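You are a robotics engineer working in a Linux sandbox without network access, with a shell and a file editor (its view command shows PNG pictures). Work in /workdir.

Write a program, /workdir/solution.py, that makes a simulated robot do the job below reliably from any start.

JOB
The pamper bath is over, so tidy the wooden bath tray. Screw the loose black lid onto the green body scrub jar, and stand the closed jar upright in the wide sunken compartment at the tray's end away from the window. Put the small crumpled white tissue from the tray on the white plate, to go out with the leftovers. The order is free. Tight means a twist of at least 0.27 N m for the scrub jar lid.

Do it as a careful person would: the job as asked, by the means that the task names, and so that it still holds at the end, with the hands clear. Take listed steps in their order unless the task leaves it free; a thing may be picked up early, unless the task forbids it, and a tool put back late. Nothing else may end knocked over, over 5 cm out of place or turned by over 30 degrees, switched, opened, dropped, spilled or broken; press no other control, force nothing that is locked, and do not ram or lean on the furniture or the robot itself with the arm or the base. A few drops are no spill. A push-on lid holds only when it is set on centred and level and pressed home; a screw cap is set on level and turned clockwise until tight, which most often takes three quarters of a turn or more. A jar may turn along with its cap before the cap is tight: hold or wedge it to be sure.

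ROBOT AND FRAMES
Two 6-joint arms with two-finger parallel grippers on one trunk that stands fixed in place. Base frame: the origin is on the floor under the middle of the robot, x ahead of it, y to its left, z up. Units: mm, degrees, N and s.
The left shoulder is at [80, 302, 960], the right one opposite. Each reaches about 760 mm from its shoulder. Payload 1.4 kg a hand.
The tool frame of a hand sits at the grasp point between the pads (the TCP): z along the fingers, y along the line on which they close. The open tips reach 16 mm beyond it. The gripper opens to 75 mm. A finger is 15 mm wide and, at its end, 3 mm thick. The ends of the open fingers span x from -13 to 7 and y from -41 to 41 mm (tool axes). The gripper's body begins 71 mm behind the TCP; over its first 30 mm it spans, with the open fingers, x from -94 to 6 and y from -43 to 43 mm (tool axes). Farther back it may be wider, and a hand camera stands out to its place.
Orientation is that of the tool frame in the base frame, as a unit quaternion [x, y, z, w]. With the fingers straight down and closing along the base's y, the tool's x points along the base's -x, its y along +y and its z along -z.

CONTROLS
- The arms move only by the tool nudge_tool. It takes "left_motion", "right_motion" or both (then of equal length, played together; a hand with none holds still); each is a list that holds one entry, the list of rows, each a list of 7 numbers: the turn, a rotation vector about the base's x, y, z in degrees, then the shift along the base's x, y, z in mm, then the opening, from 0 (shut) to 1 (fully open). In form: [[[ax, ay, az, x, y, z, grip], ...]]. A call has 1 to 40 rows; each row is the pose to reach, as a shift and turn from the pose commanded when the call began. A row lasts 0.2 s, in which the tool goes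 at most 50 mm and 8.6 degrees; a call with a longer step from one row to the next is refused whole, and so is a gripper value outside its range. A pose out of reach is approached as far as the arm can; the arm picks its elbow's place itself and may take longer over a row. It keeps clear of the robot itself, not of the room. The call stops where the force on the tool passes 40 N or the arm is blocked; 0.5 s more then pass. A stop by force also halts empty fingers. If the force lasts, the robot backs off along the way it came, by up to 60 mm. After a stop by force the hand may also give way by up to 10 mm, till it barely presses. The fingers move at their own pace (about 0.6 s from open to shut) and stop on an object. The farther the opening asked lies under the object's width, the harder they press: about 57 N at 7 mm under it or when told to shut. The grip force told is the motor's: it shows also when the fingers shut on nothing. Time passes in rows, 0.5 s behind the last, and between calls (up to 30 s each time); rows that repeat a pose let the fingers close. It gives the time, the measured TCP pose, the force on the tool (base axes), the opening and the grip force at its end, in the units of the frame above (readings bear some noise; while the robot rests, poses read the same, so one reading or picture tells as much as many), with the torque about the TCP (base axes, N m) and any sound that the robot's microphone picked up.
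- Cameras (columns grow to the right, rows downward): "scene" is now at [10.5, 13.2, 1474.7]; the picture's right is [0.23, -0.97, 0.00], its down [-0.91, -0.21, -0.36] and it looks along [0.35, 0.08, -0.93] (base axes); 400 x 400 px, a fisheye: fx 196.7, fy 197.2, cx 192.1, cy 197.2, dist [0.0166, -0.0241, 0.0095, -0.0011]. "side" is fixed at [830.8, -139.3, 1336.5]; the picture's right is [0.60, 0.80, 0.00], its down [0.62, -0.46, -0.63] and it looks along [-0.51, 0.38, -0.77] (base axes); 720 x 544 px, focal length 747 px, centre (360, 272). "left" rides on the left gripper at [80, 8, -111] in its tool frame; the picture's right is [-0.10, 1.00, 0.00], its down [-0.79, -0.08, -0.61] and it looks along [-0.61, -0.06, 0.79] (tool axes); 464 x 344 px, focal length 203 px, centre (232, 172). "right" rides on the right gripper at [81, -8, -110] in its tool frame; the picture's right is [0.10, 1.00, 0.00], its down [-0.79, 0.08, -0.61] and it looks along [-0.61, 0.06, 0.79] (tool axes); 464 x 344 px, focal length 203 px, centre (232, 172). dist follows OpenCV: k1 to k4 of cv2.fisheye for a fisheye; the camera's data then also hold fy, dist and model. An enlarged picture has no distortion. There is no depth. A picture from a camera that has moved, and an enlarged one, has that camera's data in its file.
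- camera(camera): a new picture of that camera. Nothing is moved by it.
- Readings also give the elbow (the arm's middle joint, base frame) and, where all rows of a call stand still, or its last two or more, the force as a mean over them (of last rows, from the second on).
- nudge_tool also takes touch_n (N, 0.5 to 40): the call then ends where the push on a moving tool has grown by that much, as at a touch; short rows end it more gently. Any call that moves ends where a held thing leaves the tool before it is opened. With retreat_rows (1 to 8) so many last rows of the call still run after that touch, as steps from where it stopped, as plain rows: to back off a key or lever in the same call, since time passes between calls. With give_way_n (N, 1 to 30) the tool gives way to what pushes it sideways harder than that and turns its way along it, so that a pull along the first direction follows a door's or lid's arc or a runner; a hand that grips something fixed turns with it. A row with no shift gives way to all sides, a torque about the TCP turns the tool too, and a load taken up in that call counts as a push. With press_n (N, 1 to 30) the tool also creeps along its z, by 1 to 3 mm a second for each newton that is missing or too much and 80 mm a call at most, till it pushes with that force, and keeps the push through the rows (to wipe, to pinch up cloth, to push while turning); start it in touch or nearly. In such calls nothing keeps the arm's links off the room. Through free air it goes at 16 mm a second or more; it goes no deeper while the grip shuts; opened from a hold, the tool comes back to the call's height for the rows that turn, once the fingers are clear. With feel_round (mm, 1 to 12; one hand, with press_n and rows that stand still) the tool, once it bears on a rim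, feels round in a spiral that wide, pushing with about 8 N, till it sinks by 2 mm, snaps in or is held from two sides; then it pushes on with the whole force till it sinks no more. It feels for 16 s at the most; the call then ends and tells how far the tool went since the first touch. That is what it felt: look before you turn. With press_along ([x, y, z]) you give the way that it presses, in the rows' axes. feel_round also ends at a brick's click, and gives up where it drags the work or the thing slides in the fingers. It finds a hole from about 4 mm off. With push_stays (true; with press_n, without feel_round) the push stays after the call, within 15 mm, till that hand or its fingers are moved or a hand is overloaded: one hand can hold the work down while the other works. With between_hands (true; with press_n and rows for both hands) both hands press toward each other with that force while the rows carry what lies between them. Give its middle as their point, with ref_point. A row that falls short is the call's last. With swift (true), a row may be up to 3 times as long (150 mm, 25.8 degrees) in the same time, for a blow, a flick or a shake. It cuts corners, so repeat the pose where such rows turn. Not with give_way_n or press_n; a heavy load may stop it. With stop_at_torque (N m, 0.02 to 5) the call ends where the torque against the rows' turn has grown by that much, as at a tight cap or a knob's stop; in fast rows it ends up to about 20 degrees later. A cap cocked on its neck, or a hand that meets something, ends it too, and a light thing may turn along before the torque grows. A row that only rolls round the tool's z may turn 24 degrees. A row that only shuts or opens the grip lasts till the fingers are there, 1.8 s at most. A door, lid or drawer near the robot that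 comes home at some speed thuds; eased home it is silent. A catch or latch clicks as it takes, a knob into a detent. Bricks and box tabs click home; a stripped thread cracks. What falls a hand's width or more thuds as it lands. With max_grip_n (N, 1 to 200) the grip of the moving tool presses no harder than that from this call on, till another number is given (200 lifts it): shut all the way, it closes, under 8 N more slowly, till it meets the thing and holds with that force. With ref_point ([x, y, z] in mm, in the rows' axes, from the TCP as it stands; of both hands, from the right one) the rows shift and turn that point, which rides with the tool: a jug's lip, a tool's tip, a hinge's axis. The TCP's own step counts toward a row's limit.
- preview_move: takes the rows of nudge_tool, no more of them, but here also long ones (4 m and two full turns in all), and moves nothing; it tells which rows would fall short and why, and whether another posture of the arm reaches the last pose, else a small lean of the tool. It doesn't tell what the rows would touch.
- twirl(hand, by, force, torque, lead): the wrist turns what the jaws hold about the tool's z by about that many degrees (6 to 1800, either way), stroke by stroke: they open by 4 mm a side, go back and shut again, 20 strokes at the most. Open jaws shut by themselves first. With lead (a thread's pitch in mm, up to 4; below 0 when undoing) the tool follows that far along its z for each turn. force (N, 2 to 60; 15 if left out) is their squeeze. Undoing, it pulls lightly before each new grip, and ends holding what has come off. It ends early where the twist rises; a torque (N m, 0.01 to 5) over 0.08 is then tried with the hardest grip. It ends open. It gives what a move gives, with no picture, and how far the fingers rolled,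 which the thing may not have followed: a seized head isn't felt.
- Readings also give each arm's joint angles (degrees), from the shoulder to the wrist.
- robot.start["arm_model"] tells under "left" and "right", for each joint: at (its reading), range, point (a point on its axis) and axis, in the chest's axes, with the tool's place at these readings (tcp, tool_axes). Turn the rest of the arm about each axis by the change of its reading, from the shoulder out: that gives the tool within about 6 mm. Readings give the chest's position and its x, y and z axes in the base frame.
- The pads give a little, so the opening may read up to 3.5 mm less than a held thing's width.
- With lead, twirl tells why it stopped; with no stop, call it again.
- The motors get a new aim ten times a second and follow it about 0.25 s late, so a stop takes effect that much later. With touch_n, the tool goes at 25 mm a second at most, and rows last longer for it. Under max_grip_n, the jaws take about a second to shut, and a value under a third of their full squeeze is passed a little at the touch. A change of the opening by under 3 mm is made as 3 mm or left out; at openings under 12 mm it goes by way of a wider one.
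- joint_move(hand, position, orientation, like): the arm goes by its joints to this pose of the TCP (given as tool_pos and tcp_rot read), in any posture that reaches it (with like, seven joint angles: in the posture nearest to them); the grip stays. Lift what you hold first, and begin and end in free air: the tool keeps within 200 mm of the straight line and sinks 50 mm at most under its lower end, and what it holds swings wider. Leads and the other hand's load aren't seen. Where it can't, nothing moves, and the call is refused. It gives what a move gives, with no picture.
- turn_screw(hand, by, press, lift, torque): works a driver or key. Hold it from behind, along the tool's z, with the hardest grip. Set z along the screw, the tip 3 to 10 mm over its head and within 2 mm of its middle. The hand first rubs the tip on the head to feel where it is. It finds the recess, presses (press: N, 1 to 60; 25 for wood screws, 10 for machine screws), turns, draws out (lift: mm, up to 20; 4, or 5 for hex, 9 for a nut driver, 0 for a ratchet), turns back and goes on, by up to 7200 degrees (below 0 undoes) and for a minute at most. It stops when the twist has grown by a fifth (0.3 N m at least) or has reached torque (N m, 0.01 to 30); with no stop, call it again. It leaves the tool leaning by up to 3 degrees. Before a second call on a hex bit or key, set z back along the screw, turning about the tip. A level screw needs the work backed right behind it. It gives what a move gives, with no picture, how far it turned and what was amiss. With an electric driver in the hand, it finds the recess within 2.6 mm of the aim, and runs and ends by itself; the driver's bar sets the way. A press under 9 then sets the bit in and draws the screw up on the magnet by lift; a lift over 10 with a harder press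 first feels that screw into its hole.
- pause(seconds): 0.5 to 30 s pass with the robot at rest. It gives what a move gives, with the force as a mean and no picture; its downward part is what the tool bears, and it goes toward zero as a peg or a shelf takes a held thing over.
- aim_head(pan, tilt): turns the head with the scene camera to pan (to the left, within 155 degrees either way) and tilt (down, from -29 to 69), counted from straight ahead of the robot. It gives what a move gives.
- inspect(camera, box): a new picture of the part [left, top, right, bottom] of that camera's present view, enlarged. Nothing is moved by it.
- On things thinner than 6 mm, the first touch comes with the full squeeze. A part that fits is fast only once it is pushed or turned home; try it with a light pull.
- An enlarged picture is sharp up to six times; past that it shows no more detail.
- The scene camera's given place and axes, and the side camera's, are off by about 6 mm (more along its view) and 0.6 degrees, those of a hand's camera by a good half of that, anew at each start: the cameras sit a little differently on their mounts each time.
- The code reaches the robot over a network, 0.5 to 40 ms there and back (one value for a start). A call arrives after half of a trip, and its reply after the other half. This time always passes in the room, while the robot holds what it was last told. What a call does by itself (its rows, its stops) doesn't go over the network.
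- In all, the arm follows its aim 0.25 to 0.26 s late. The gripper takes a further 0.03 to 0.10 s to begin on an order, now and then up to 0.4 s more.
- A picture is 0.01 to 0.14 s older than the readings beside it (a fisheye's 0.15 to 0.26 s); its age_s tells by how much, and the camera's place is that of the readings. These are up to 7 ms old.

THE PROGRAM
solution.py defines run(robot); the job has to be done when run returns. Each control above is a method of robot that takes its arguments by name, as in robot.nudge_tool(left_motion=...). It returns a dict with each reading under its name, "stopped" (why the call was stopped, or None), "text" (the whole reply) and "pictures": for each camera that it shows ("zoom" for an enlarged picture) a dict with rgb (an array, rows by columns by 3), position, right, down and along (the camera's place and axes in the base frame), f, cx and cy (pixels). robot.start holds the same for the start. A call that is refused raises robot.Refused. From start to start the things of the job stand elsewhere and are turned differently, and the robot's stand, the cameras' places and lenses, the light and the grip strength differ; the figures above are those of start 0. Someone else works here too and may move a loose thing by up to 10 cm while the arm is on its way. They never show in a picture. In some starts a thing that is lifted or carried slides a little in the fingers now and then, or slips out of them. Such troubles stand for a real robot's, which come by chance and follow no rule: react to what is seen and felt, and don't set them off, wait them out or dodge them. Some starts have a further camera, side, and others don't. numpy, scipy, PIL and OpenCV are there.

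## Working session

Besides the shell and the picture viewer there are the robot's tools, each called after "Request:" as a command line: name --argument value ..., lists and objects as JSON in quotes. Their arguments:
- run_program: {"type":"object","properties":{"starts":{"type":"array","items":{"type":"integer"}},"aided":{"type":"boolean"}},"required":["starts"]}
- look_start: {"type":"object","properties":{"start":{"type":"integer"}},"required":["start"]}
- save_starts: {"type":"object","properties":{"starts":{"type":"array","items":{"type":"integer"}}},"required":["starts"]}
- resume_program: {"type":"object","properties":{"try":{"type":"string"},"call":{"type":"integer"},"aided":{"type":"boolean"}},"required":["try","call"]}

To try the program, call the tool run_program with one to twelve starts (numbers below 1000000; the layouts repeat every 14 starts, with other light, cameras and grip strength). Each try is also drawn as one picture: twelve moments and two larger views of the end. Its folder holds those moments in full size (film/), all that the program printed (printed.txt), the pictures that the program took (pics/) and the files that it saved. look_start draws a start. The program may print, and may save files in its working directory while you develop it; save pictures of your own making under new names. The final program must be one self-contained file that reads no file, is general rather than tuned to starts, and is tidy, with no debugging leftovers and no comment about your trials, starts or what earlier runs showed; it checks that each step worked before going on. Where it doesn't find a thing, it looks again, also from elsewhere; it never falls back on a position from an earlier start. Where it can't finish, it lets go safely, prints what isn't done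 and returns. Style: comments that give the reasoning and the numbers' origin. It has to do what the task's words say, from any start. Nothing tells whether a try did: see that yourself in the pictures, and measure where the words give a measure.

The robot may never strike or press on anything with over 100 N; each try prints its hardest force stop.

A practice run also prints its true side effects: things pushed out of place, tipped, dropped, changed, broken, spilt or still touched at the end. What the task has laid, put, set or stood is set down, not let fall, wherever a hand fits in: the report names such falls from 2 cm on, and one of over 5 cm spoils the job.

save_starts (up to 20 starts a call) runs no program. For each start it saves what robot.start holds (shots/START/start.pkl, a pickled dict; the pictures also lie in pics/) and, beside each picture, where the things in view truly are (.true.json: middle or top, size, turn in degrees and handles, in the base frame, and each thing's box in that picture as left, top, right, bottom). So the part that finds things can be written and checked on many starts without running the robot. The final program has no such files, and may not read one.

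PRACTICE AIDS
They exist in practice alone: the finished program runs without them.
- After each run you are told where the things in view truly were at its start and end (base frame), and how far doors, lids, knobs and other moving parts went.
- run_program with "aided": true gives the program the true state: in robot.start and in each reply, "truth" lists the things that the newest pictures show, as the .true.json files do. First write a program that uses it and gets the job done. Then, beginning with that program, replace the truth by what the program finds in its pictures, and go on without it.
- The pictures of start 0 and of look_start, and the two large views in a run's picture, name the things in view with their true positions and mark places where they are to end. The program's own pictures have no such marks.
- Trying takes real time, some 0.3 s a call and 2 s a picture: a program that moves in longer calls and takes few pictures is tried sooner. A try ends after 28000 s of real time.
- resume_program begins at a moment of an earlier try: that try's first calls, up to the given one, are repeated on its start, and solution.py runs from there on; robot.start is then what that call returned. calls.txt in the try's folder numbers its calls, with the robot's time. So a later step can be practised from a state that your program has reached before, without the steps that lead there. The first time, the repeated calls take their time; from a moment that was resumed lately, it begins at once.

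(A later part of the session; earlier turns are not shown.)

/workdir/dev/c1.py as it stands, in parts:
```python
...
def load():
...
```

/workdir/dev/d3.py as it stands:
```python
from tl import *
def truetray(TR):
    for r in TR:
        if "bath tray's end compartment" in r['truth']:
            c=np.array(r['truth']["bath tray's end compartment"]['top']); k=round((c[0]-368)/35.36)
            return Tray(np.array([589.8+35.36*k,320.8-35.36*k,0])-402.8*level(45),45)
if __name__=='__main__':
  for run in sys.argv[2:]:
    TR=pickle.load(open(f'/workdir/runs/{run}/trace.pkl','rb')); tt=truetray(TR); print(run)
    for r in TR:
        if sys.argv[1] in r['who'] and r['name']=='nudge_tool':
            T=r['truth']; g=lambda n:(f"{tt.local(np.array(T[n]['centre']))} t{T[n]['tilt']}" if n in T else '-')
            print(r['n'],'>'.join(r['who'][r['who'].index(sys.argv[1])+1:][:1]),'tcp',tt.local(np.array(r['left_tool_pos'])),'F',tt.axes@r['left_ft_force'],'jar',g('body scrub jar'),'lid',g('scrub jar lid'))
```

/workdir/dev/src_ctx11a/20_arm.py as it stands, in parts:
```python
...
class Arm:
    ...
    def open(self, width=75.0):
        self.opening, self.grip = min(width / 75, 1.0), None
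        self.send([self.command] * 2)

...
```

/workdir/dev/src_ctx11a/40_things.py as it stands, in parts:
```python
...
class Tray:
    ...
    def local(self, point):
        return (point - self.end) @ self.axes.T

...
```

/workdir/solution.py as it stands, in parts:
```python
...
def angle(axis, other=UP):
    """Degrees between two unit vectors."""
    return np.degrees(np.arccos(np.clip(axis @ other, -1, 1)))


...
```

```bash
cd /workdir/dev && cat z15.py && python3 - <<'EOF'
from tl import *
TR=pickle.load(open('/workdir/runs/065_start56/trace.pkl','rb'))
for r in TR:
    if 69<=r['n']<=76:
        T=r['truth']
        print(r['n'],r['time_s'],r['left_ft_force'],r['left_ft_torque'],r['left_grip_width'],{k[:9]:(T[k].get('centre') or T[k].get('top'),T[k].get('yaw'),T[k].get('tilt')) for k in T if k[:4] in('bath','wine','snac','body','scru')})
    if r['n']==72: print(r['text'])
EOF
ls ../runs/065_start56/pics | grep png | tr '\n' ' '
```

```text
from tl import *
from collections import Counter
C=Counter(); N=0
for d in sorted(sum((glob.glob(f'/workdir/runs/{r}_start*') for r in sys.argv[1:]),[])):
    try: T=pickle.load(open(f'{d}/trace.pkl','rb'))
    except Exception: continue
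    last={}; out=[]; N+=1
    for t in T:
        for n,L in t['truth'].items():
            if not any(w in n for w in ('lime','orange','glass')) and n!='bath tray': continue
            key=n[:4]+str(int(L['size'][0])); cur=np.r_[L['centre'],L['tilt']]
            if key in last and np.abs(cur-last[key][0]).max()>1.5:
                w=[w for w in t['who'] if w not in('send','follow','go','settle','track')][-2:]
                out.append(f"{t['n']}({t['n']-last[key][1]}):{key}:{'>'.join(w)}:{np.abs(cur-last[key][0])[:3].max():.0f}/{cur[3]-last[key][0][3]:.0f}")
            last[key]=(cur,t['n'])
    if out: print(d.split('/')[-1],*out)
print(N)
69 113.6 [-0.4, 1.2, 3.3] [0.05, 0.02, -0.01] 73.4 {'body scru': ([370.0, 91.0, 611.0], -152.0, 0), 'bath tray': ([590.0, 321.0, 580.0], -45.0, 0), 'snack pla': ([573.0, 273.0, 598.0], -45.0, 0), 'scrub jar': ([355.0, 104.0, 664.0], -46.0, 20), 'wine glas': ([662.0, 416.0, 697.0], -45.0, 0)}
70 115.2 [1.5, -0.8, -2.4] [0.02, 0.0, 0.02] 73.4 {'body scru': ([370.0, 91.0, 611.0], -152.0, 0), 'bath tray': ([590.0, 321.0, 580.0], -45.0, 0), 'snack pla': ([573.0, 273.0, 598.0], -45.0, 0), 'scrub jar': ([358.0, 103.0, 667.0], -46.0, 21), 'wine glas': ([662.0, 416.0, 697.0], -45.0, 0)}
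71 118.8 [-1.8, 2.3, 2.4] [0.01, -0.1, -0.08] 73.4 {'body scru': ([370.0, 91.0, 611.0], -152.0, 0), 'bath tray': ([590.0, 321.0, 580.0], -45.0, 0), 'snack pla': ([573.0, 273.0, 598.0], -45.0, 0), 'scrub jar': ([368.0, 94.0, 662.0], -45.0, 19), 'wine glas': ([662.0, 416.0, 697.0], -45.0, 0)}
72 122.6 [-3.1, 1.7, 3.3] [-0.07, -0.1, 0.03] 73.4 {'body scru': ([373.0, 87.0, 611.0], -153.0, 1), 'bath tray': ([588.0, 320.0, 580.0], -45.0, 0), 'snack pla': ([572.0, 273.0, 598.0], -45.0, 0), 'scrub jar': ([374.0, 87.0, 651.0], -46.0, 1), 'wine glas': ([661.0, 415.0, 697.0], -45.0, 0)}
time_s: 122.6
left_tool_pos: [370.8, 93.7, 660.0]
left_tcp_rot: [0.388, 0.906, -0.087, 0.142]
left_ft_force: [-3.1, 1.7, 3.3]
left_ft_torque: [-0.07, -0.1, 0.03]
left_grip_width: 73.4
left_grip_force: 52.1
left_joint angles: [31.9, 51.0, 0.0, 115.7, -4.6, 82.7, -13.4]
left_elbow: [250.9, 181.0, 1125.9]
right_tool_pos: [330.8, -301.3, 851.8]
right_tcp_rot: [-0.173, 0.985, -0.004, 0.004]
right_ft_force: [1.6, 0.2, 0.7]
right_ft_torque: [0.0, -0.02, 0.0]
right_grip_width: 75.0
right_grip_force: 0.2
right_joint angles: [2.7, 15.3, 0.0, 117.5, 46.7, 90.4, -17.2]
right_elbow: [149.0, -296.0, 1215.0]
left joints allow a turn about the tool's z of: [100.0, -140.0]
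chest position: [0.1, -0.1, 960.2]
chest axes: [[1.0, 0.0, 0.0], [0.0, 1.0, 0.0], [0.0, 0.0, 1.0]]
head pan, tilt: [21.9, 59.0]
73 124.3 [-1.1, 0.6, 7.0] [-0.05, -0.41, 0.03] 73.4 {'body scru': ([373.0, 87.0, 611.0], -153.0, 0), 'bath tray': ([588.0, 320.0, 580.0], -45.0, 0), 'snack pla': ([572.0, 273.0, 598.0], -45.0, 0), 'scrub jar': ([373.0, 87.0, 651.0], -46.0, 0), 'wine glas': ([661.0, 415.0, 697.0], -45.0, 0)}
75 131.4 [-3.8, 3.2, 6.1] [-0.06, -0.06, -0.11] 73.4 {'body scru': ([372.0, 98.0, 611.0], -35.0, 0), 'bath tray': ([588.0, 320.0, 580.0], -45.0, 0), 'snack pla': ([572.0, 273.0, 598.0], -45.0, 0), 'scrub jar': ([372.0, 98.0, 651.0], 75.0, 0), 'wine glas': ([661.0, 415.0, 697.0], -45.0, 0)}
76 140.1 [-2.7, 1.2, 11.3] [-0.04, 0.21, 0.07] 73.4 {'body scru': ([381.0, 80.0, 612.0], -87.0, 2), 'bath tray': ([588.0, 320.0, 580.0], -45.0, 0), 'snack pla': ([572.0, 273.0, 598.0], -45.0, 0), 'scrub jar': ([379.0, 81.0, 650.0], -140.0, 2), 'wine glas': ([661.0, 415.0, 697.0], -45.0, 0)}
000_left.png 000_right.png 000_scene.png 000_side.png 001_zoom.png 003_zoom.png 007_zoom.png 010_left.png 012_left.png 013_zoom.png 017_zoom.png 028_zoom.png 031_left.png 032_zoom.png 043_left.png 044_zoom.png 048_left.png 055_zoom.png 058_left.png 060_left.png 061_zoom.png 065_left.png 066_zoom.png 069_zoom.png 075_zoom.png 081_zoom.png 082_left.png 093_zoom.png 100_zoom.png 104_left.png 105_zoom.png 109_zoom.png 111_zoom.png 146_left.png 147_zoom.png 157_left.png 158_zoom.png 164_zoom.png 166_left.png 168_left.png 171_left.png 172_zoom.png 175_left.png 176_zoom.png 185_left.png 193_left.png 
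```

```bash
cd /workdir/dev && python3 z15.py 049 052 055 056 057 059 064 065 045 | cut -c1-260; python3 - <<'EOF'
from tl import *
TR=pickle.load(open('/workdir/runs/065_start56/trace.pkl','rb'))
seen={}
for r in TR:
    for k,v in r['truth'].items(): seen.setdefault(k,v)
for k in seen:
    if k[:4] in ('bath','crum','wine'): print({a:b for a,b in seen[k].items() if a!='box'})
EOF
```

```text
045_start14 134(1):oran54:take>grasp:2/-3
045_start24 20(1):oran58:take_jar>grasp:2/-12 20(1):lime64:take_jar>grasp:3/-12 21(1):oran58:take_jar>lift_jar:6/-23 21(1):lime64:take_jar>lift_jar:5/-23 55(1):oran58:close_jar>put_lid:1/2 55(1):lime64:close_jar>put_lid:1/2
045_start25 124(1):lime64:take>grasp:3/-15 124(1):oran54:take>grasp:4/-15 125(3):oran58:work>take:2/-16
045_start26 127(1):oran54:take>grasp:2/-3
049_start28 163(1):oran54:take>grasp:1/-2
049_start29 26(17):oran54:park>glide:2/-5
049_start32 62(3):oran54:start_thread>sweep:2/-3
049_start33 69(4):oran58:close_jar>swing_jar:1/-2 69(4):lime64:close_jar>swing_jar:1/-2 177(118):oran54:work>take:2/-6
055_start38 49(37):oran54:put_lid>travel:1/-2
059_start14 133(1):oran54:take>grasp:2/-3
064_start51 144(1):oran54:take>grasp:2/-3
064_start54 185(1):lime64:g>take:2/-9 185(65):oran54:g>take:1/-6 186(1):lime64:take>grasp:1/-4 186(1):wine94:take>grasp:2/0 186(1):oran54:take>grasp:3/-6 187(3):oran58:recover>back_off:1/-13
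065_start54 153(1):lime64:take>grasp:2/-12 153(1):oran54:take>grasp:4/-15 154(3):oran58:g>take:3/-12
065_start56 72(1):bath234:close_jar>put_lid:2/0 72(1):lime64:close_jar>put_lid:4/-33 72(1):oran54:close_jar>put_lid:17/-13 73(1):lime64:close_jar>put_lid:4/-7 73(1):oran54:close_jar>put_lid:9/-5 75(2):lime64:start_thread>sweep:5/6 75(2):oran54:start_thread>swe
065_start57 137(1):oran58:put>open:11/-46 137(1):lime64:put>open:6/-46 138(1):oran58:g>put:2/-5 138(1):lime64:g>put:2/-5 162(33):oran54:g>put:6/-28
44
{'name': "bath tray's end compartment", 'top': [368.0, 99.0, 570.0], 'size': [170.0, 72.0], 'yaw': -45.0}
{'name': 'crumpled tissue', 'centre': [594.0, 436.0, 604.0], 'size': [42.0, 30.0, 32.0], 'yaw': -15.0, 'tilt': 0, 'foot_top_z': [588.0, 620.0]}
{'name': 'crumpled wrapper', 'centre': [560.0, 399.0, 599.0], 'size': [58.0, 50.0, 22.0], 'yaw': -35.0, 'tilt': 0, 'foot_top_z': [588.0, 610.0]}
{'name': 'wine glass', 'centre': [662.0, 416.0, 697.0], 'size': [94.0, 92.0, 218.0], 'yaw': -45.0, 'tilt': 0, 'foot_top_z': [588.0, 806.0]}
{'name': 'bath tray', 'centre': [590.0, 321.0, 580.0], 'size': [234.0, 804.0, 40.0], 'yaw': -45.0, 'tilt': 0, 'foot_top_z': [560.0, 600.0]}
```

```bash
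cd /workdir && cat > dev/e1.py <<'EOF'
import numpy as np
VARIANT = 'base'
def show(tag, r):
    T = {t['name'][:9] + str(int(t['size'][0])): t for t in r.get('truth') or []}
    print(tag, r['time_s'], 'w', r['left_grip_width'], 'gf', r['left_grip_force'], 'F', r['left_ft_force'], 'z', r['left_tool_pos'],
          {k: (*map(int, t['centre']), int(t['yaw']), t['tilt']) for k, t in T.items() if k[:4] in ('lime', 'oran') or k.startswith('crumpled 4')})
def run(robot):
    r = robot.start; show('start', r)
    hold = lambda g, n=2: [[[0] * 6 + [g]] * n]
    if VARIANT == 'base':
        show('shut', robot.nudge_tool(left_motion=hold(0.0), max_grip_n=6))
    elif VARIANT == 'steps':
        for w in range(48, 14, -4):
            show(f'to{w}', robot.nudge_tool(left_motion=hold(w / 75), max_grip_n=6))
    elif VARIANT.startswith('n'):
        show('shut', robot.nudge_tool(left_motion=hold(0.0), max_grip_n=float(VARIANT[1:])))
    show('lift', robot.nudge_tool(left_motion=[[[0, 0, 0, 0, 0, z, 0.0] for z in (2, 6, 12, 18, 24, 28, 28)]]))
EOF
cp dev/e1.py solution.py; sed -n 149,155p runs/065_start54/calls.txt; cd dev;  python3 - <<'EOF'
from tl import *
for run,n in (('065_start54',153),('045_start25',124),('064_start51',144),('059_start18',0),('059_start23',0),('064_start53',0)):
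  TR=pickle.load(open(f'/workdir/runs/{run}/trace.pkl','rb')); print(run)
  n=n or [r['n'] for r in TR if 'take' in r['who'] and 'grasp' in r['who']][-1]
  for r in TR:
    if n-1<=r['n']<=n:
        t=r['truth'].get('crumpled tissue',{}); R=Rotation.from_quat(r['left_tcp_rot'])
        print(r['n'],r['time_s'],r['left_tool_pos'],r['left_ft_force'],r['left_grip_width'],r['left_grip_force'],'lean',round(angle(R.apply([0,0,-1]))),'roll',np.degrees(R.apply([0,1,0])[2]).round(1),t.get('centre'),t.get('yaw'),t.get('tilt'),t.get('foot_top_z'))
EOF
```

```text
149 267.9 s camera
150 268.0 s inspect
151 270.6 s nudge_tool
152 273.7 s nudge_tool
153 276.4 s nudge_tool
154 279.2 s nudge_tool
155 282.3 s nudge_tool
065_start54
152 273.7 [626.9, 392.7, 597.7] [-3.3, 0.1, 4.4] 53.9 0.0 lean 57 roll 2.2 [629.0, 400.0, 604.0] -15.0 0 [588.0, 620.0]
153 276.4 [626.2, 393.3, 596.0] [-2.9, 0.4, 2.7] 24.9 5.9 lean 57 roll 2.2 [629.0, 398.0, 604.0] -12.0 0 [588.0, 620.0]
045_start25
123 226.2 [616.7, 400.6, 620.7] [-3.9, -0.8, 3.7] 54.0 0.0 lean 61 roll 4.0 [629.0, 400.0, 604.0] -15.0 0 [588.0, 620.0]
124 228.7 [616.5, 400.9, 619.6] [-0.2, -0.1, 2.8] 24.1 5.0 lean 60 roll 3.9 [632.0, 398.0, 604.0] -7.0 1 [588.0, 620.0]
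064_start51
143 250.1 [587.8, 436.4, 617.7] [-2.9, -0.4, 2.6] 54.1 0.1 lean 64 roll 0.2 [594.0, 436.0, 604.0] -15.0 0 [588.0, 620.0]
144 252.8 [587.7, 436.3, 616.7] [-1.2, -0.3, 3.3] 25.0 5.6 lean 63 roll 0.3 [594.0, 434.0, 604.0] -12.0 1 [588.0, 620.0]
059_start18
126 228.3 [620.7, 398.4, 607.2] [-3.6, -0.5, 4.1] 54.0 0.0 lean 61 roll 1.6 [629.0, 400.0, 604.0] -15.0 0 [588.0, 620.0]
127 231.0 [620.2, 397.3, 604.9] [-0.2, -0.2, 1.9] 23.6 5.3 lean 61 roll 1.6 [627.0, 397.0, 605.0] -3.0 3 [587.0, 622.0]
059_start23
130 238.3 [583.0, 439.3, 616.6] [-0.4, 0.6, -0.5] 54.1 0.0 lean 64 roll 0.7 [594.0, 436.0, 604.0] -15.0 0 [588.0, 620.0]
131 240.9 [582.2, 438.9, 615.6] [-2.3, 0.4, 2.9] 24.8 10.6 lean 64 roll 0.7 [594.0, 436.0, 604.0] -15.0 0 [588.0, 620.0]
064_start53
168 303.6 [623.0, 403.6, 623.0] [-4.2, -1.1, 3.5] 53.6 0.0 lean 64 roll 4.0 [633.0, 405.0, 604.0] -22.0 0 [588.0, 620.0]
169 305.9 [622.2, 404.4, 620.7] [-4.0, -1.4, 6.0] 26.7 9.7 lean 64 roll 3.8 [633.0, 400.0, 605.0] -20.0 4 [587.0, 622.0]
```

Request:
resume_program --try "065_start54" --call 152 --aided true

```text
start 54: the program crashed; ended at 274 s after 0 calls; force stops 0; side effects: none; picture: runs/066_start54/film.png
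truly, at the start (base frame, mm): body scrub jar middle [438.0, 154.0, 629.0], turned -137.0 degrees; bath tray's end compartment top [403.0, 64.0, 570.0], turned -45.0 degrees; crumpled tissue middle [629.0, 400.0, 604.0], turned -15.0 degrees; snack plate middle [608.0, 238.0, 598.0], turned -45.0 degrees; orange slice middle [686.0, 369.0, 733.0], turned -51.0 degrees; crumpled wrapper middle [595.0, 364.0, 599.0], turned -35.0 degrees; wine glass middle [697.0, 381.0, 697.0], turned -45.0 degrees; lime slice middle [698.0, 381.0, 721.0], turned -50.0 degrees; orange slice middle [708.0, 390.0, 722.0], turned -44.0 degrees; chocolate bar middle [656.0, 271.0, 604.0], turned -56.0 degrees; bath tray middle [625.0, 286.0, 580.0], turned -45.0 degrees; cheese slice middle [642.0, 200.0, 606.0], turned -33.0 degrees; cheese slice middle [640.0, 201.0, 602.0], turned -38.0 degrees; scrub jar lid middle [516.0, 106.0, 595.0], turned -45.0 degrees; soap bar middle [787.0, 362.0, 610.0], turned -48.0 degrees; soap dish middle [787.0, 362.0, 593.0], turned -48.0 degrees
truly, at the end (base frame, mm): body scrub jar middle [405.0, 62.0, 611.0], turned 134.0 degrees; bath tray's end compartment top [403.0, 64.0, 570.0], turned -45.0 degrees; crumpled tissue middle [629.0, 400.0, 604.0], turned -15.0 degrees; snack plate middle [608.0, 238.0, 598.0], turned -45.0 degrees; crumpled wrapper middle [595.0, 364.0, 599.0], turned -35.0 degrees; bath tray middle [625.0, 286.0, 580.0], turned -45.0 degrees; chocolate bar middle [656.0, 271.0, 604.0], turned -56.0 degrees; lime slice middle [698.0, 381.0, 721.0], turned -50.0 degrees; wine glass middle [697.0, 381.0, 697.0], turned -45.0 degrees; orange slice middle [708.0, 390.0, 722.0], turned -44.0 degrees; orange slice middle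 [686.0, 369.0, 733.0], turned -51.0 degrees; soap bar middle [787.0, 362.0, 610.0], turned -48.0 degrees; soap dish middle [787.0, 362.0, 593.0], turned -48.0 degrees; rolled flannel middle [809.0, 447.0, 612.0], its own corners [[745.0, 489.0, 623.0], [762.0, 499.0, 617.0], [784.0, 516.0, 590.0], [770.0, 508.0, 590.0]], 15% lying open; cheese slice middle [640.0, 201.0, 602.0], turned -38.0 degrees; cheese slice middle [642.0, 200.0, 606.0], turned -33.0 degrees
truly, parts that move: wire book rest turns from 0 (shut) to 35 (open) degrees: -0 at the start, -0 to -0 on the way, -0 at the end
Traceback (most recent call last):
  File "solution.py", line 8, in run
    r = robot.start; show('start', r)
                     ~~~~^^^^^^^^^^^^
  File "solution.py", line 4, in show
    T = {t['name'][:9] + str(int(t['size'][0])): t for t in r.get('truth') or []}
                                 ~^^^^^^^^
KeyError: 'size'
```

```bash
cd /workdir && sed -i "s/t\['size'\]\[0\]/t.get('size', [0])[0]/" dev/e1.py && cp dev/e1.py solution.py
```

```text
(no output)
```

Request:
resume_program --try "065_start54" --call 152 --aided true

```text
start 54: the program ran to its end; ended at 278 s after 2 calls; force stops 0; side effects: tissue is still touched; picture: runs/067_start54/film.png
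truly, at the start (base frame, mm): body scrub jar middle [438.0, 154.0, 629.0], turned -137.0 degrees; bath tray's end compartment top [403.0, 64.0, 570.0], turned -45.0 degrees; crumpled tissue middle [629.0, 400.0, 604.0], turned -15.0 degrees; snack plate middle [608.0, 238.0, 598.0], turned -45.0 degrees; orange slice middle [686.0, 369.0, 733.0], turned -51.0 degrees; crumpled wrapper middle [595.0, 364.0, 599.0], turned -35.0 degrees; wine glass middle [697.0, 381.0, 697.0], turned -45.0 degrees; lime slice middle [698.0, 381.0, 721.0], turned -50.0 degrees; orange slice middle [708.0, 390.0, 722.0], turned -44.0 degrees; chocolate bar middle [656.0, 271.0, 604.0], turned -56.0 degrees; bath tray middle [625.0, 286.0, 580.0], turned -45.0 degrees; cheese slice middle [642.0, 200.0, 606.0], turned -33.0 degrees; cheese slice middle [640.0, 201.0, 602.0], turned -38.0 degrees; scrub jar lid middle [516.0, 106.0, 595.0], turned -45.0 degrees; soap bar middle [787.0, 362.0, 610.0], turned -48.0 degrees; soap dish middle [787.0, 362.0, 593.0], turned -48.0 degrees
truly, at the end (base frame, mm): body scrub jar middle [405.0, 62.0, 611.0], turned 134.0 degrees; bath tray's end compartment top [403.0, 64.0, 570.0], turned -45.0 degrees; crumpled tissue middle [624.0, 397.0, 621.0], turned -12.0 degrees; snack plate middle [608.0, 238.0, 598.0], turned -45.0 degrees; crumpled wrapper middle [595.0, 364.0, 599.0], turned -35.0 degrees; bath tray middle [625.0, 286.0, 580.0], turned -45.0 degrees; lime slice middle [696.0, 379.0, 721.0], turned -53.0 degrees; wine glass middle [697.0, 381.0, 697.0], turned -45.0 degrees; chocolate bar middle [656.0, 271.0, 604.0], turned -56.0 degrees; orange slice middle [686.0, 368.0, 737.0], turned -54.0 degrees; orange slice middle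 [711.0, 392.0, 725.0], turned -43.0 degrees; soap bar middle [787.0, 362.0, 610.0], turned -48.0 degrees; soap dish middle [787.0, 362.0, 593.0], turned -48.0 degrees; cheese slice middle [640.0, 201.0, 602.0], turned -38.0 degrees; cheese slice middle [642.0, 200.0, 606.0], turned -33.0 degrees; rolled flannel middle [809.0, 447.0, 612.0], its own corners [[745.0, 489.0, 623.0], [762.0, 499.0, 617.0], [784.0, 516.0, 590.0], [770.0, 508.0, 590.0]], 15% lying open
start 273.7 w 53.9 gf 0.1 F [-3.9, 0.4, 3.1] z [626.7, 392.9, 597.7] {'crumpled 42': (629, 400, 604, -15, 0), 'lime slic64': (698, 381, 721, -50, 55), 'orange sl58': (708, 390, 722, -44, 55), 'orange sl54': (686, 369, 733, -51, 32)}
shut 276.4 w 24.9 gf 5.8 F [-3.0, -0.5, 3.5] z [626.2, 393.4, 596.3] {'crumpled 42': (629, 398, 604, -12, 0), 'lime slic64': (696, 379, 721, -53, 43), 'orange sl58': (711, 392, 725, -43, 43), 'orange sl54': (686, 368, 737, -54, 17)}
lift 278.4 w 24.9 gf 6.4 F [1.4, 1.3, -3.8] z [621.1, 392.0, 614.5] {'crumpled 42': (624, 397, 621, -12, 0), 'lime slic64': (696, 379, 721, -53, 43), 'orange sl54': (686, 368, 737, -54, 17), 'orange sl58': (711, 392, 725, -43, 43)}
```

```bash
cd /workdir && sed "s/^VARIANT = .*/VARIANT = 'steps'/" dev/e1.py > solution.py
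```

```text
(no output)
```

Request:
resume_program --try "065_start54" --call 152 --aided true

```text
start 54: the program ran to its end; ended at 285 s after 10 calls; force stops 0; side effects: tissue is still touched; picture: runs/068_start54/film.png
truly, at the start (base frame, mm): body scrub jar middle [438.0, 154.0, 629.0], turned -137.0 degrees; bath tray's end compartment top [403.0, 64.0, 570.0], turned -45.0 degrees; crumpled tissue middle [629.0, 400.0, 604.0], turned -15.0 degrees; snack plate middle [608.0, 238.0, 598.0], turned -45.0 degrees; orange slice middle [686.0, 369.0, 733.0], turned -51.0 degrees; crumpled wrapper middle [595.0, 364.0, 599.0], turned -35.0 degrees; wine glass middle [697.0, 381.0, 697.0], turned -45.0 degrees; lime slice middle [698.0, 381.0, 721.0], turned -50.0 degrees; orange slice middle [708.0, 390.0, 722.0], turned -44.0 degrees; chocolate bar middle [656.0, 271.0, 604.0], turned -56.0 degrees; bath tray middle [625.0, 286.0, 580.0], turned -45.0 degrees; cheese slice middle [642.0, 200.0, 606.0], turned -33.0 degrees; cheese slice middle [640.0, 201.0, 602.0], turned -38.0 degrees; scrub jar lid middle [516.0, 106.0, 595.0], turned -45.0 degrees; soap bar middle [787.0, 362.0, 610.0], turned -48.0 degrees; soap dish middle [787.0, 362.0, 593.0], turned -48.0 degrees
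truly, at the end (base frame, mm): body scrub jar middle [405.0, 62.0, 611.0], turned 134.0 degrees; bath tray's end compartment top [403.0, 64.0, 570.0], turned -45.0 degrees; crumpled tissue middle [626.0, 397.0, 624.0], turned -12.0 degrees; snack plate middle [608.0, 238.0, 598.0], turned -45.0 degrees; crumpled wrapper middle [595.0, 364.0, 599.0], turned -35.0 degrees; bath tray middle [625.0, 286.0, 580.0], turned -45.0 degrees; lime slice middle [698.0, 381.0, 721.0], turned -50.0 degrees; wine glass middle [697.0, 381.0, 697.0], turned -45.0 degrees; orange slice middle [686.0, 369.0, 735.0], turned -52.0 degrees; orange slice middle [708.0, 390.0, 722.0], turned -44.0 degrees; chocolate bar middle [656.0, 271.0, 604.0], turned -56.0 degrees; soap bar middle [787.0, 362.0, 610.0], turned -48.0 degrees; soap dish middle [787.0, 362.0, 593.0], turned -48.0 degrees; cheese slice middle [640.0, 201.0, 602.0], turned -38.0 degrees; rolled flannel middle [809.0, 447.0, 612.0], its own corners [[745.0, 489.0, 623.0], [762.0, 499.0, 617.0], [784.0, 516.0, 590.0], [770.0, 508.0, 590.0]], 15% lying open; cheese slice middle [642.0, 200.0, 606.0], turned -33.0 degrees
92.9, 597.7] {'crumpled 42': (629, 400, 604, -15, 0), 'lime slic64': (698, 381, 721, -50, 55), 'orange sl58': (708, 390, 722, -44, 55), 'orange sl54': (686, 369, 733, -51, 32)}
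to48 274.9 w 48.0 gf 0.1 F [-4.0, 0.3, 4.6] z [626.8, 392.7, 597.5] {'crumpled 42': (629, 400, 604, -15, 0), 'lime slic64': (698, 381, 721, -50, 55), 'orange sl58': (708, 390, 722, -44, 55), 'orange sl54': (686, 369, 733, -51, 32)}
to44 275.8 w 44.0 gf 0.1 F [-2.8, 0.1, 3.6] z [626.3, 392.5, 596.3] {'crumpled 42': (629, 400, 604, -15, 0), 'lime slic64': (698, 381, 721, -50, 55), 'orange sl58': (708, 390, 722, -44, 55), 'orange sl54': (686, 369, 733, -51, 32)}
to40 276.9 w 40.0 gf 0.0 F [-2.5, 0.8, 2.4] z [626.3, 392.4, 596.3] {'crumpled 42': (629, 400, 604, -15, 0), 'lime slic64': (698, 381, 721, -50, 55), 'orange sl58': (708, 390, 722, -44, 55), 'orange sl54': (686, 369, 733, -51, 32)}
to36 277.8 w 36.1 gf 0.1 F [-2.3, 0.6, 2.3] z [626.3, 392.3, 596.2] {'crumpled 42': (629, 399, 604, -13, 0), 'lime slic64': (698, 381, 721, -50, 55), 'orange sl58': (708, 390, 722, -44, 55), 'orange sl54': (686, 369, 733, -51, 32)}
to32 278.7 w 31.9 gf 0.4 F [-2.0, 0.3, 2.2] z [626.1, 392.9, 596.2] {'crumpled 42': (629, 398, 604, -13, 2), 'lime slic64': (698, 381, 721, -50, 55), 'orange sl58': (708, 390, 722, -44, 55), 'orange sl54': (686, 369, 733, -51, 32)}
to28 279.6 w 28.4 gf 1.9 F [-2.1, -0.2, 3.1] z [626.3, 392.5, 596.0] {'crumpled 42': (629, 398, 604, -13, 2), 'lime slic64': (698, 381, 721, -50, 55), 'orange sl58': (708, 390, 722, -44, 55), 'orange sl54': (686, 369, 735, -52, 29)}
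to24 281.4 w 23.5 gf 8.9 F [0.4, 0.6, -1.0] z [626.4, 392.9, 596.3] {'crumpled 42': (629, 397, 604, -12, 0), 'lime slic64': (698, 381, 721, -50, 55), 'orange sl58': (708, 390, 722, -44, 55), 'orange sl54': (686, 369, 735, -52, 29)}
to20 282.3 w 23.5 gf 8.9 F [-0.1, -0.9, -0.5] z [626.4, 392.9, 596.2] {'crumpled 42': (629, 397, 604, -12, 0), 'lime slic64': (698, 381, 721, -50, 55), 'orange sl58': (708, 390, 722, -44, 55), 'orange sl54': (686, 369, 735, -52, 29)}
to16 283.2 w 23.5 gf 8.6 F [-0.3, 0.2, 0.5] z [626.4, 392.9, 596.2] {'crumpled 42': (629, 397, 604, -12, 0), 'lime slic64': (698, 381, 721, -50, 55), 'orange sl58': (708, 390, 722, -44, 55), 'orange sl54': (686, 369, 735, -52, 29)}
lift 285.1 w 23.5 gf 8.6 F [2.1, 0.8, -2.6] z [623.5, 392.6, 616.7] {'crumpled 42': (626, 397, 624, -12, 0), 'lime slic64': (698, 381, 721, -50, 55), 'orange sl54': (686, 369, 735, -52, 29), 'orange sl58': (708, 390, 722, -44, 55)}
```

```bash
cd /workdir && cat > dev/e1.py <<'EOF'
import numpy as np
VARIANT = 'base'
def show(tag, r):
    T = {t['name'][:9] + str(int(t.get('size', [0])[0])): t for t in r.get('truth') or []}
    print(tag, r['time_s'], 'w', r['left_grip_width'], 'gf', r['left_grip_force'], [T[k]['tilt'] for k in sorted(T) if k[:4] in ('lime', 'oran')])
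def run(robot):
    r = robot.start; show('start', r)
    hold = lambda g, n=2: [[[0] * 6 + [g]] * n]
    if VARIANT == 'base':
        show('shut', robot.nudge_tool(left_motion=hold(0.0), max_grip_n=6))
    elif VARIANT == 'steps':
        for w in range(48, 14, -4):
            r = robot.nudge_tool(left_motion=hold(w / 75), max_grip_n=6)
            if w < 37: show(f'to{w}', r)
    elif VARIANT == 'ramp':
        show('ramp', robot.nudge_tool(left_motion=[[[0] * 6 + [w / 75] for w in range(48, 14, -3)]], max_grip_n=6))
    elif VARIANT.startswith('n'):
        show('shut', robot.nudge_tool(left_motion=hold(0.0), max_grip_n=float(VARIANT[1:])))
    show('lift', robot.nudge_tool(left_motion=[[[0, 0, 0, 0, 0, z, 0.0] for z in (2, 6, 12, 18, 24, 28, 28)]]))
EOF
sed "s/^VARIANT = .*/VARIANT = 'n2'/" dev/e1.py > solution.py
```

```text
(no output)
```

Request:
resume_program --try "065_start54" --call 152 --aided true

```text
start 54: the program ran to its end; ended at 278 s after 2 calls; force stops 0; side effects: tissue is still touched; picture: runs/069_start54/film.png
truly, at the start (base frame, mm): body scrub jar middle [438.0, 154.0, 629.0], turned -137.0 degrees; bath tray's end compartment top [403.0, 64.0, 570.0], turned -45.0 degrees; crumpled tissue middle [629.0, 400.0, 604.0], turned -15.0 degrees; snack plate middle [608.0, 238.0, 598.0], turned -45.0 degrees; orange slice middle [686.0, 369.0, 733.0], turned -51.0 degrees; crumpled wrapper middle [595.0, 364.0, 599.0], turned -35.0 degrees; wine glass middle [697.0, 381.0, 697.0], turned -45.0 degrees; lime slice middle [698.0, 381.0, 721.0], turned -50.0 degrees; orange slice middle [708.0, 390.0, 722.0], turned -44.0 degrees; chocolate bar middle [656.0, 271.0, 604.0], turned -56.0 degrees;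 bath tray middle [625.0, 286.0, 580.0], turned -45.0 degrees; cheese slice middle [642.0, 200.0, 606.0], turned -33.0 degrees; cheese slice middle [640.0, 201.0, 602.0], turned -38.0 degrees; scrub jar lid middle [516.0, 106.0, 595.0], turned -45.0 degrees; soap bar middle [787.0, 362.0, 610.0], turned -48.0 degrees; soap dish middle [787.0, 362.0, 593.0], turned -48.0 degrees
truly, at the end (base frame, mm): body scrub jar middle [405.0, 62.0, 611.0], turned 134.0 degrees; bath tray's end compartment top [403.0, 64.0, 570.0], turned -45.0 degrees; crumpled tissue middle [623.0, 397.0, 621.0], turned -12.0 degrees; snack plate middle [608.0, 238.0, 598.0], turned -45.0 degrees; crumpled wrapper middle [595.0, 364.0, 599.0], turned -35.0 degrees; bath tray middle [625.0, 286.0, 580.0], turned -45.0 degrees; lime slice middle [696.0, 379.0, 721.0], turned -53.0 degrees; wine glass middle [697.0, 381.0, 697.0], turned -45.0 degrees; chocolate bar middle [656.0, 271.0, 604.0], turned -56.0 degrees; orange slice middle [686.0, 368.0, 738.0], turned -54.0 degrees; orange slice middle [710.0, 392.0, 725.0], turned -43.0 degrees; soap bar middle [787.0, 362.0, 610.0], turned -48.0 degrees; soap dish middle [787.0, 362.0, 593.0], turned -48.0 degrees; cheese slice middle [640.0, 201.0, 602.0], turned -38.0 degrees; cheese slice middle [642.0, 200.0, 606.0], turned -33.0 degrees; rolled flannel middle [809.0, 447.0, 612.0], its own corners [[745.0, 489.0, 623.0], [762.0, 499.0, 617.0], [784.0, 516.0, 590.0], [770.0, 508.0, 590.0]], 15% lying open
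start 273.7 w 53.9 gf 0.1 [55, 32, 55]
shut 276.2 w 26.6 gf 3.1 [43, 17, 43]
lift 278.2 w 26.8 gf 3.8 [43, 16, 43]
```

Request:
resume_program --try "045_start25" --call 123 --aided true

```text
start 25: the program ran to its end; ended at 231 s after 2 calls; force stops 0; side effects: tissue is still touched; picture: runs/070_start25/film.png
truly, at the start (base frame, mm): body scrub jar middle [417.0, 174.0, 629.0], turned 61.0 degrees; bath tray's end compartment top [403.0, 64.0, 570.0], turned -45.0 degrees; crumpled tissue middle [629.0, 400.0, 604.0], turned -15.0 degrees; snack plate middle [608.0, 238.0, 598.0], turned -45.0 degrees; crumpled wrapper middle [595.0, 363.0, 599.0], turned -35.0 degrees; orange slice middle [687.0, 369.0, 733.0], turned -52.0 degrees; scrub jar lid middle [516.0, 106.0, 595.0], turned -45.0 degrees; wine glass middle [697.0, 380.0, 697.0], turned -45.0 degrees; lime slice middle [698.0, 381.0, 721.0], turned -50.0 degrees; orange slice middle [708.0, 390.0, 722.0], turned -44.0 degrees; chocolate bar middle [656.0, 270.0, 604.0], turned -56.0 degrees; bath tray middle [625.0, 286.0, 580.0], turned -45.0 degrees; cheese slice middle [642.0, 200.0, 606.0], turned -33.0 degrees
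truly, at the end (base frame, mm): body scrub jar middle [401.0, 68.0, 611.0], turned -29.0 degrees; bath tray's end compartment top [403.0, 64.0, 570.0], turned -45.0 degrees; crumpled tissue middle [626.0, 398.0, 619.0], turned -4.0 degrees; snack plate middle [608.0, 238.0, 598.0], turned -45.0 degrees; crumpled wrapper middle [595.0, 363.0, 599.0], turned -33.0 degrees; bath tray middle [625.0, 286.0, 580.0], turned -45.0 degrees; lime slice middle [698.0, 381.0, 721.0], turned -50.0 degrees; wine glass middle [697.0, 380.0, 697.0], turned -45.0 degrees; orange slice middle [687.0, 369.0, 733.0], turned -52.0 degrees; chocolate bar middle [656.0, 270.0, 604.0], turned -56.0 degrees; orange slice middle [708.0, 390.0, 722.0], turned -44.0 degrees; soap bar middle [787.0, 361.0, 610.0], turned -48.0 degrees; soap dish middle [787.0, 361.0, 593.0], turned -48.0 degrees; cheese slice middle [642.0, 200.0, 606.0], turned -33.0 degrees; rolled flannel middle [809.0, 447.0, 612.0], its own corners [[745.0, 489.0, 623.0], [762.0, 499.0, 617.0], [784.0, 515.0, 590.0], [771.0, 508.0, 590.0]], 15% lying open; wire book rest middle [817.0, 233.0, 667.0], turned to -0.0 degrees (shut 0.0, open 35.0)
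truly, parts that move: wire book rest turns from 0 (shut) to 35 (open) degrees: -0 at the start, -0 to -0 on the way, -0 at the end
start 226.2 w 54.0 gf 0.0 [55, 32, 55]
shut 229.2 w 25.6 gf 3.1 [55, 32, 55]
lift 231.1 w 25.6 gf 2.6 [55, 32, 55]
```

```bash
cd /workdir; sed "s/^VARIANT = .*/VARIANT = 'ramp'/" dev/e1.py > solution.py
```

```text
(no output)
```

Request:
resume_program --try "065_start54" --call 152 --aided true

```text
start 54: the program ran to its end; ended at 279 s after 2 calls; force stops 0; side effects: tissue is still touched; picture: runs/071_start54/film.png
truly, at the start (base frame, mm): body scrub jar middle [438.0, 154.0, 629.0], turned -137.0 degrees; bath tray's end compartment top [403.0, 64.0, 570.0], turned -45.0 degrees; crumpled tissue middle [629.0, 400.0, 604.0], turned -15.0 degrees; snack plate middle [608.0, 238.0, 598.0], turned -45.0 degrees; orange slice middle [686.0, 369.0, 733.0], turned -51.0 degrees; crumpled wrapper middle [595.0, 364.0, 599.0], turned -35.0 degrees; wine glass middle [697.0, 381.0, 697.0], turned -45.0 degrees; lime slice middle [698.0, 381.0, 721.0], turned -50.0 degrees; orange slice middle [708.0, 390.0, 722.0], turned -44.0 degrees; chocolate bar middle [656.0, 271.0, 604.0], turned -56.0 degrees; bath tray middle [625.0, 286.0, 580.0], turned -45.0 degrees; cheese slice middle [642.0, 200.0, 606.0], turned -33.0 degrees; cheese slice middle [640.0, 201.0, 602.0], turned -38.0 degrees; scrub jar lid middle [516.0, 106.0, 595.0], turned -45.0 degrees; soap bar middle [787.0, 362.0, 610.0], turned -48.0 degrees; soap dish middle [787.0, 362.0, 593.0], turned -48.0 degrees
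truly, at the end (base frame, mm): body scrub jar middle [405.0, 62.0, 611.0], turned 134.0 degrees; bath tray's end compartment top [403.0, 64.0, 570.0], turned -45.0 degrees; crumpled tissue middle [624.0, 397.0, 619.0], turned -12.0 degrees; snack plate middle [608.0, 238.0, 598.0], turned -45.0 degrees; crumpled wrapper middle [595.0, 364.0, 599.0], turned -35.0 degrees; bath tray middle [625.0, 286.0, 580.0], turned -45.0 degrees; lime slice middle [696.0, 379.0, 721.0], turned -53.0 degrees; wine glass middle [697.0, 381.0, 697.0], turned -45.0 degrees; chocolate bar middle [656.0, 271.0, 604.0], turned -56.0 degrees; orange slice middle [686.0, 368.0, 737.0], turned -54.0 degrees; orange slice middle [711.0, 392.0, 725.0], turned -43.0 degrees; soap bar middle [787.0, 362.0, 610.0], turned -48.0 degrees; soap dish middle [787.0, 362.0, 593.0], turned -48.0 degrees; cheese slice middle [640.0, 201.0, 602.0], turned -38.0 degrees; cheese slice middle [642.0, 200.0, 606.0], turned -33.0 degrees; rolled flannel middle [809.0, 447.0, 612.0], its own corners [[745.0, 489.0, 623.0], [762.0, 499.0, 617.0], [784.0, 516.0, 590.0], [770.0, 508.0, 590.0]], 15% lying open
start 273.7 w 53.9 gf 0.1 [55, 32, 55]
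ramp 277.3 w 24.9 gf 6.0 [43, 17, 43]
lift 279.2 w 24.9 gf 6.4 [43, 17, 43]
```

Request:
resume_program --try "045_start25" --call 123 --aided true

```text
start 25: the program ran to its end; ended at 232 s after 2 calls; force stops 0; side effects: tissue is still touched; picture: runs/072_start25/film.png
truly, at the start (base frame, mm): body scrub jar middle [417.0, 174.0, 629.0], turned 61.0 degrees; bath tray's end compartment top [403.0, 64.0, 570.0], turned -45.0 degrees; crumpled tissue middle [629.0, 400.0, 604.0], turned -15.0 degrees; snack plate middle [608.0, 238.0, 598.0], turned -45.0 degrees; crumpled wrapper middle [595.0, 363.0, 599.0], turned -35.0 degrees; orange slice middle [687.0, 369.0, 733.0], turned -52.0 degrees; scrub jar lid middle [516.0, 106.0, 595.0], turned -45.0 degrees; wine glass middle [697.0, 380.0, 697.0], turned -45.0 degrees; lime slice middle [698.0, 381.0, 721.0], turned -50.0 degrees; orange slice middle [708.0, 390.0, 722.0], turned -44.0 degrees; chocolate bar middle [656.0, 270.0, 604.0], turned -56.0 degrees; bath tray middle [625.0, 286.0, 580.0], turned -45.0 degrees; cheese slice middle [642.0, 200.0, 606.0], turned -33.0 degrees
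truly, at the end (base frame, mm): body scrub jar middle [401.0, 68.0, 611.0], turned -29.0 degrees; bath tray's end compartment top [403.0, 64.0, 570.0], turned -45.0 degrees; crumpled tissue middle [625.0, 396.0, 619.0], turned -10.0 degrees; snack plate middle [608.0, 238.0, 598.0], turned -45.0 degrees; crumpled wrapper middle [595.0, 364.0, 599.0], turned -33.0 degrees; bath tray middle [625.0, 286.0, 580.0], turned -45.0 degrees; lime slice middle [698.0, 381.0, 721.0], turned -50.0 degrees; wine glass middle [697.0, 380.0, 697.0], turned -45.0 degrees; orange slice middle [687.0, 369.0, 733.0], turned -52.0 degrees; chocolate bar middle [656.0, 270.0, 604.0], turned -56.0 degrees; orange slice middle [708.0, 390.0, 722.0], turned -44.0 degrees; soap bar middle [787.0, 361.0, 610.0], turned -48.0 degrees; soap dish middle [787.0, 361.0, 593.0], turned -48.0 degrees; cheese slice middle [640.0, 201.0, 602.0], turned -38.0 degrees; cheese slice middle [642.0, 200.0, 606.0], turned -33.0 degrees; rolled flannel middle [809.0, 447.0, 612.0], its own corners [[745.0, 489.0, 623.0], [762.0, 499.0, 617.0], [784.0, 515.0, 590.0], [771.0, 508.0, 590.0]], 15% lying open
start 226.2 w 54.0 gf 0.0 [55, 32, 55]
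ramp 229.7 w 24.9 gf 5.1 [55, 32, 55]
lift 231.6 w 24.9 gf 4.7 [55, 32, 55]
```

Request:
resume_program --try "064_start51" --call 143 --aided true

```text
start 51: the program ran to its end; ended at 256 s after 2 calls; force stops 0; side effects: tissue is still touched; picture: runs/073_start51/film.png
truly, at the start (base frame, mm): body scrub jar middle [399.0, 200.0, 629.0], turned 70.0 degrees; bath tray's end compartment top [368.0, 99.0, 570.0], turned -45.0 degrees; crumpled tissue middle [594.0, 436.0, 604.0], turned -15.0 degrees; snack plate middle [573.0, 273.0, 598.0], turned -45.0 degrees; scrub jar lid middle [481.0, 142.0, 595.0], turned -45.0 degrees; crumpled wrapper middle [560.0, 399.0, 599.0], turned -35.0 degrees; orange slice middle [651.0, 405.0, 733.0], turned -51.0 degrees; cheese slice middle [606.0, 235.0, 606.0], turned -33.0 degrees; cheese slice middle [605.0, 236.0, 602.0], turned -38.0 degrees; chocolate bar middle [621.0, 306.0, 604.0], turned -56.0 degrees; bath tray middle [590.0, 321.0, 580.0], turned -45.0 degrees; wine glass middle [662.0, 416.0, 697.0], turned -45.0 degrees; lime slice middle [662.0, 417.0, 721.0], turned -50.0 degrees; orange slice middle [672.0, 426.0, 722.0], turned -44.0 degrees
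truly, at the end (base frame, mm): body scrub jar middle [370.0, 97.0, 611.0], turned -22.0 degrees; bath tray's end compartment top [368.0, 99.0, 570.0], turned -45.0 degrees; crumpled tissue middle [589.0, 432.0, 620.0], turned -13.0 degrees; snack plate middle [573.0, 273.0, 598.0], turned -45.0 degrees; crumpled wrapper middle [560.0, 399.0, 599.0], turned -35.0 degrees; bath tray middle [590.0, 321.0, 580.0], turned -45.0 degrees; lime slice middle [662.0, 417.0, 721.0], turned -50.0 degrees; wine glass middle [662.0, 416.0, 697.0], turned -45.0 degrees; orange slice middle [672.0, 426.0, 722.0], turned -44.0 degrees; chocolate bar middle [621.0, 306.0, 604.0], turned -56.0 degrees; orange slice middle [651.0, 404.0, 735.0], turned -52.0 degrees; soap bar middle [752.0, 397.0, 610.0], turned -48.0 degrees; soap dish middle [752.0, 397.0, 593.0], turned -48.0 degrees; rolled flannel middle [774.0, 483.0, 612.0], its own corners [[709.0, 524.0, 623.0], [726.0, 535.0, 617.0], [748.0, 551.0, 590.0], [735.0, 543.0, 590.0]], 15% lying open; cheese slice middle [605.0, 236.0, 602.0], turned -38.0 degrees; cheese slice middle [606.0, 236.0, 606.0], turned -33.0 degrees
truly, parts that move: wire book rest turns from 0 (shut) to 35 (open) degrees: -0 at the start, -0 to -0 on the way, -0 at the end
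start 250.1 w 54.1 gf 0.0 [55, 32, 55]
ramp 253.6 w 25.0 gf 6.9 [55, 29, 55]
lift 255.6 w 25.0 gf 6.3 [55, 29, 55]
```

```bash
cd /workdir; cd dev && cat > d4.py <<'EOF'
from d3 import *
A=[];B=[]
for d in sorted(sum((glob.glob(f'/workdir/runs/{r}_start*') for r in sys.argv[1:]),[])):
    try: TR=pickle.load(open(f'{d}/trace.pkl','rb'))
    except Exception: continue
    tt=truetray(TR); P=[]
    for r in TR:
        T=r['truth']; j=T.get('body scrub jar')
        if j and j['centre'][2]<612.5 and j['tilt']<=1: A.append(tt.local(np.array(j['centre']))[1])
        if 'put_lid' in r['who'] and r['name']=='nudge_tool' and j and 'scrub jar lid' in T:
            P.append((r['who'][r['who'].index('put_lid')+1],tt.local(np.array(j['centre'])),j['tilt'],tt.local(np.array(T['scrub jar lid']['centre'])),tt.axes@r['left_ft_force']))
    k=[i for i,p in enumerate(P) if p[0]=='follow']
    if k:
        a,b=P[k[0]-1],P[k[0]]; B.append((a[1][1],d.split('/')[-1],a[3][1]-a[1][1],a[3][0]-a[1][0],a[3][2],b[1][:2]-a[1][:2],b[2],b[4]))
print(np.percentile(A,[0,1,5,50,95,99,100]))
for b in sorted(B,key=lambda b:b[0])[:9]+sorted(B,key=lambda b:b[0])[-5:]: print(f'{b[1]} jar along {b[0]:.1f} lid-jar along {b[2]:.1f} across {b[3]:.1f} z {b[4]} moved',b[5],'tilt',b[6],'F',b[7])
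print(len(B),np.std([b[0] for b in B]),np.mean([b[0] for b in B]))
EOF
python3 d4.py 044 045 049 052 055 056 057 059 064 065
```

```text
[82.8 84.2 86.3 89.1 93.4 97.6 98.3]
065_start56 jar along 84.9 lid-jar along 0.7 across -3.5 z 662.0 moved [ 4.9 -0.7] tilt 1 F [-3.4 -1.   3.3]
055_start38 jar along 86.3 lid-jar along 1.4 across -2.8 z 661.0 moved [8.5 1.4] tilt 0 F [-4.5 -0.4  2.3]
049_start36 jar along 87.0 lid-jar along 0.7 across -3.5 z 660.0 moved [7.1 0. ] tilt 1 F [-5.  -0.4  1.9]
052_start39 jar along 87.0 lid-jar along 0.0 across -2.8 z 661.0 moved [7.1 0. ] tilt 1 F [-2.5  0.6  1.9]
052_start42 jar along 87.0 lid-jar along 1.4 across -2.8 z 661.0 moved [5.7 1.4] tilt 1 F [-3.4 -0.8  2.4]
065_start57 jar along 87.0 lid-jar along 0.7 across -3.5 z 659.0 moved [6.4 0.7] tilt 2 F [-4.3 -0.2  3.4]
045_start24 jar along 87.7 lid-jar along 2.1 across -4.9 z 665.0 moved [3.5 0.7] tilt 0 F [-4.7  0.3  2.4]
049_start33 jar along 87.7 lid-jar along 0.0 across -2.8 z 660.0 moved [7.8 0.7] tilt 2 F [-3.8  0.8  2.8]
044_start13 jar along 87.7 lid-jar along 0.7 across -3.5 z 664.0 moved [2.1 0.7] tilt 0 F [-3.2  0.6  2.3]
059_start38 jar along 90.5 lid-jar along 0.7 across -2.1 z 660.0 moved [9.2 0.7] tilt 0 F [-4.7 -0.6  1.8]
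045_start23 jar along 90.5 lid-jar along 0.0 across -2.8 z 661.0 moved [7.8 0.7] tilt 0 F [-4.   0.1  1.8]
059_start18 jar along 90.5 lid-jar along -0.7 across -2.1 z 660.0 moved [12.7  0. ] tilt 1 F [-4.  -0.3  2.2]
049_start29 jar along 93.4 lid-jar along 1.4 across -2.8 z 659.0 moved [7.1 1.4] tilt 1 F [-3.1 -1.3  1.7]
065_start54 jar along 93.4 lid-jar along 0.7 across -3.5 z 661.0 moved [7.8 0.7] tilt 1 F [-4.2 -1.7  1.4]
45 1.5592020751368683 88.84458915317295
```

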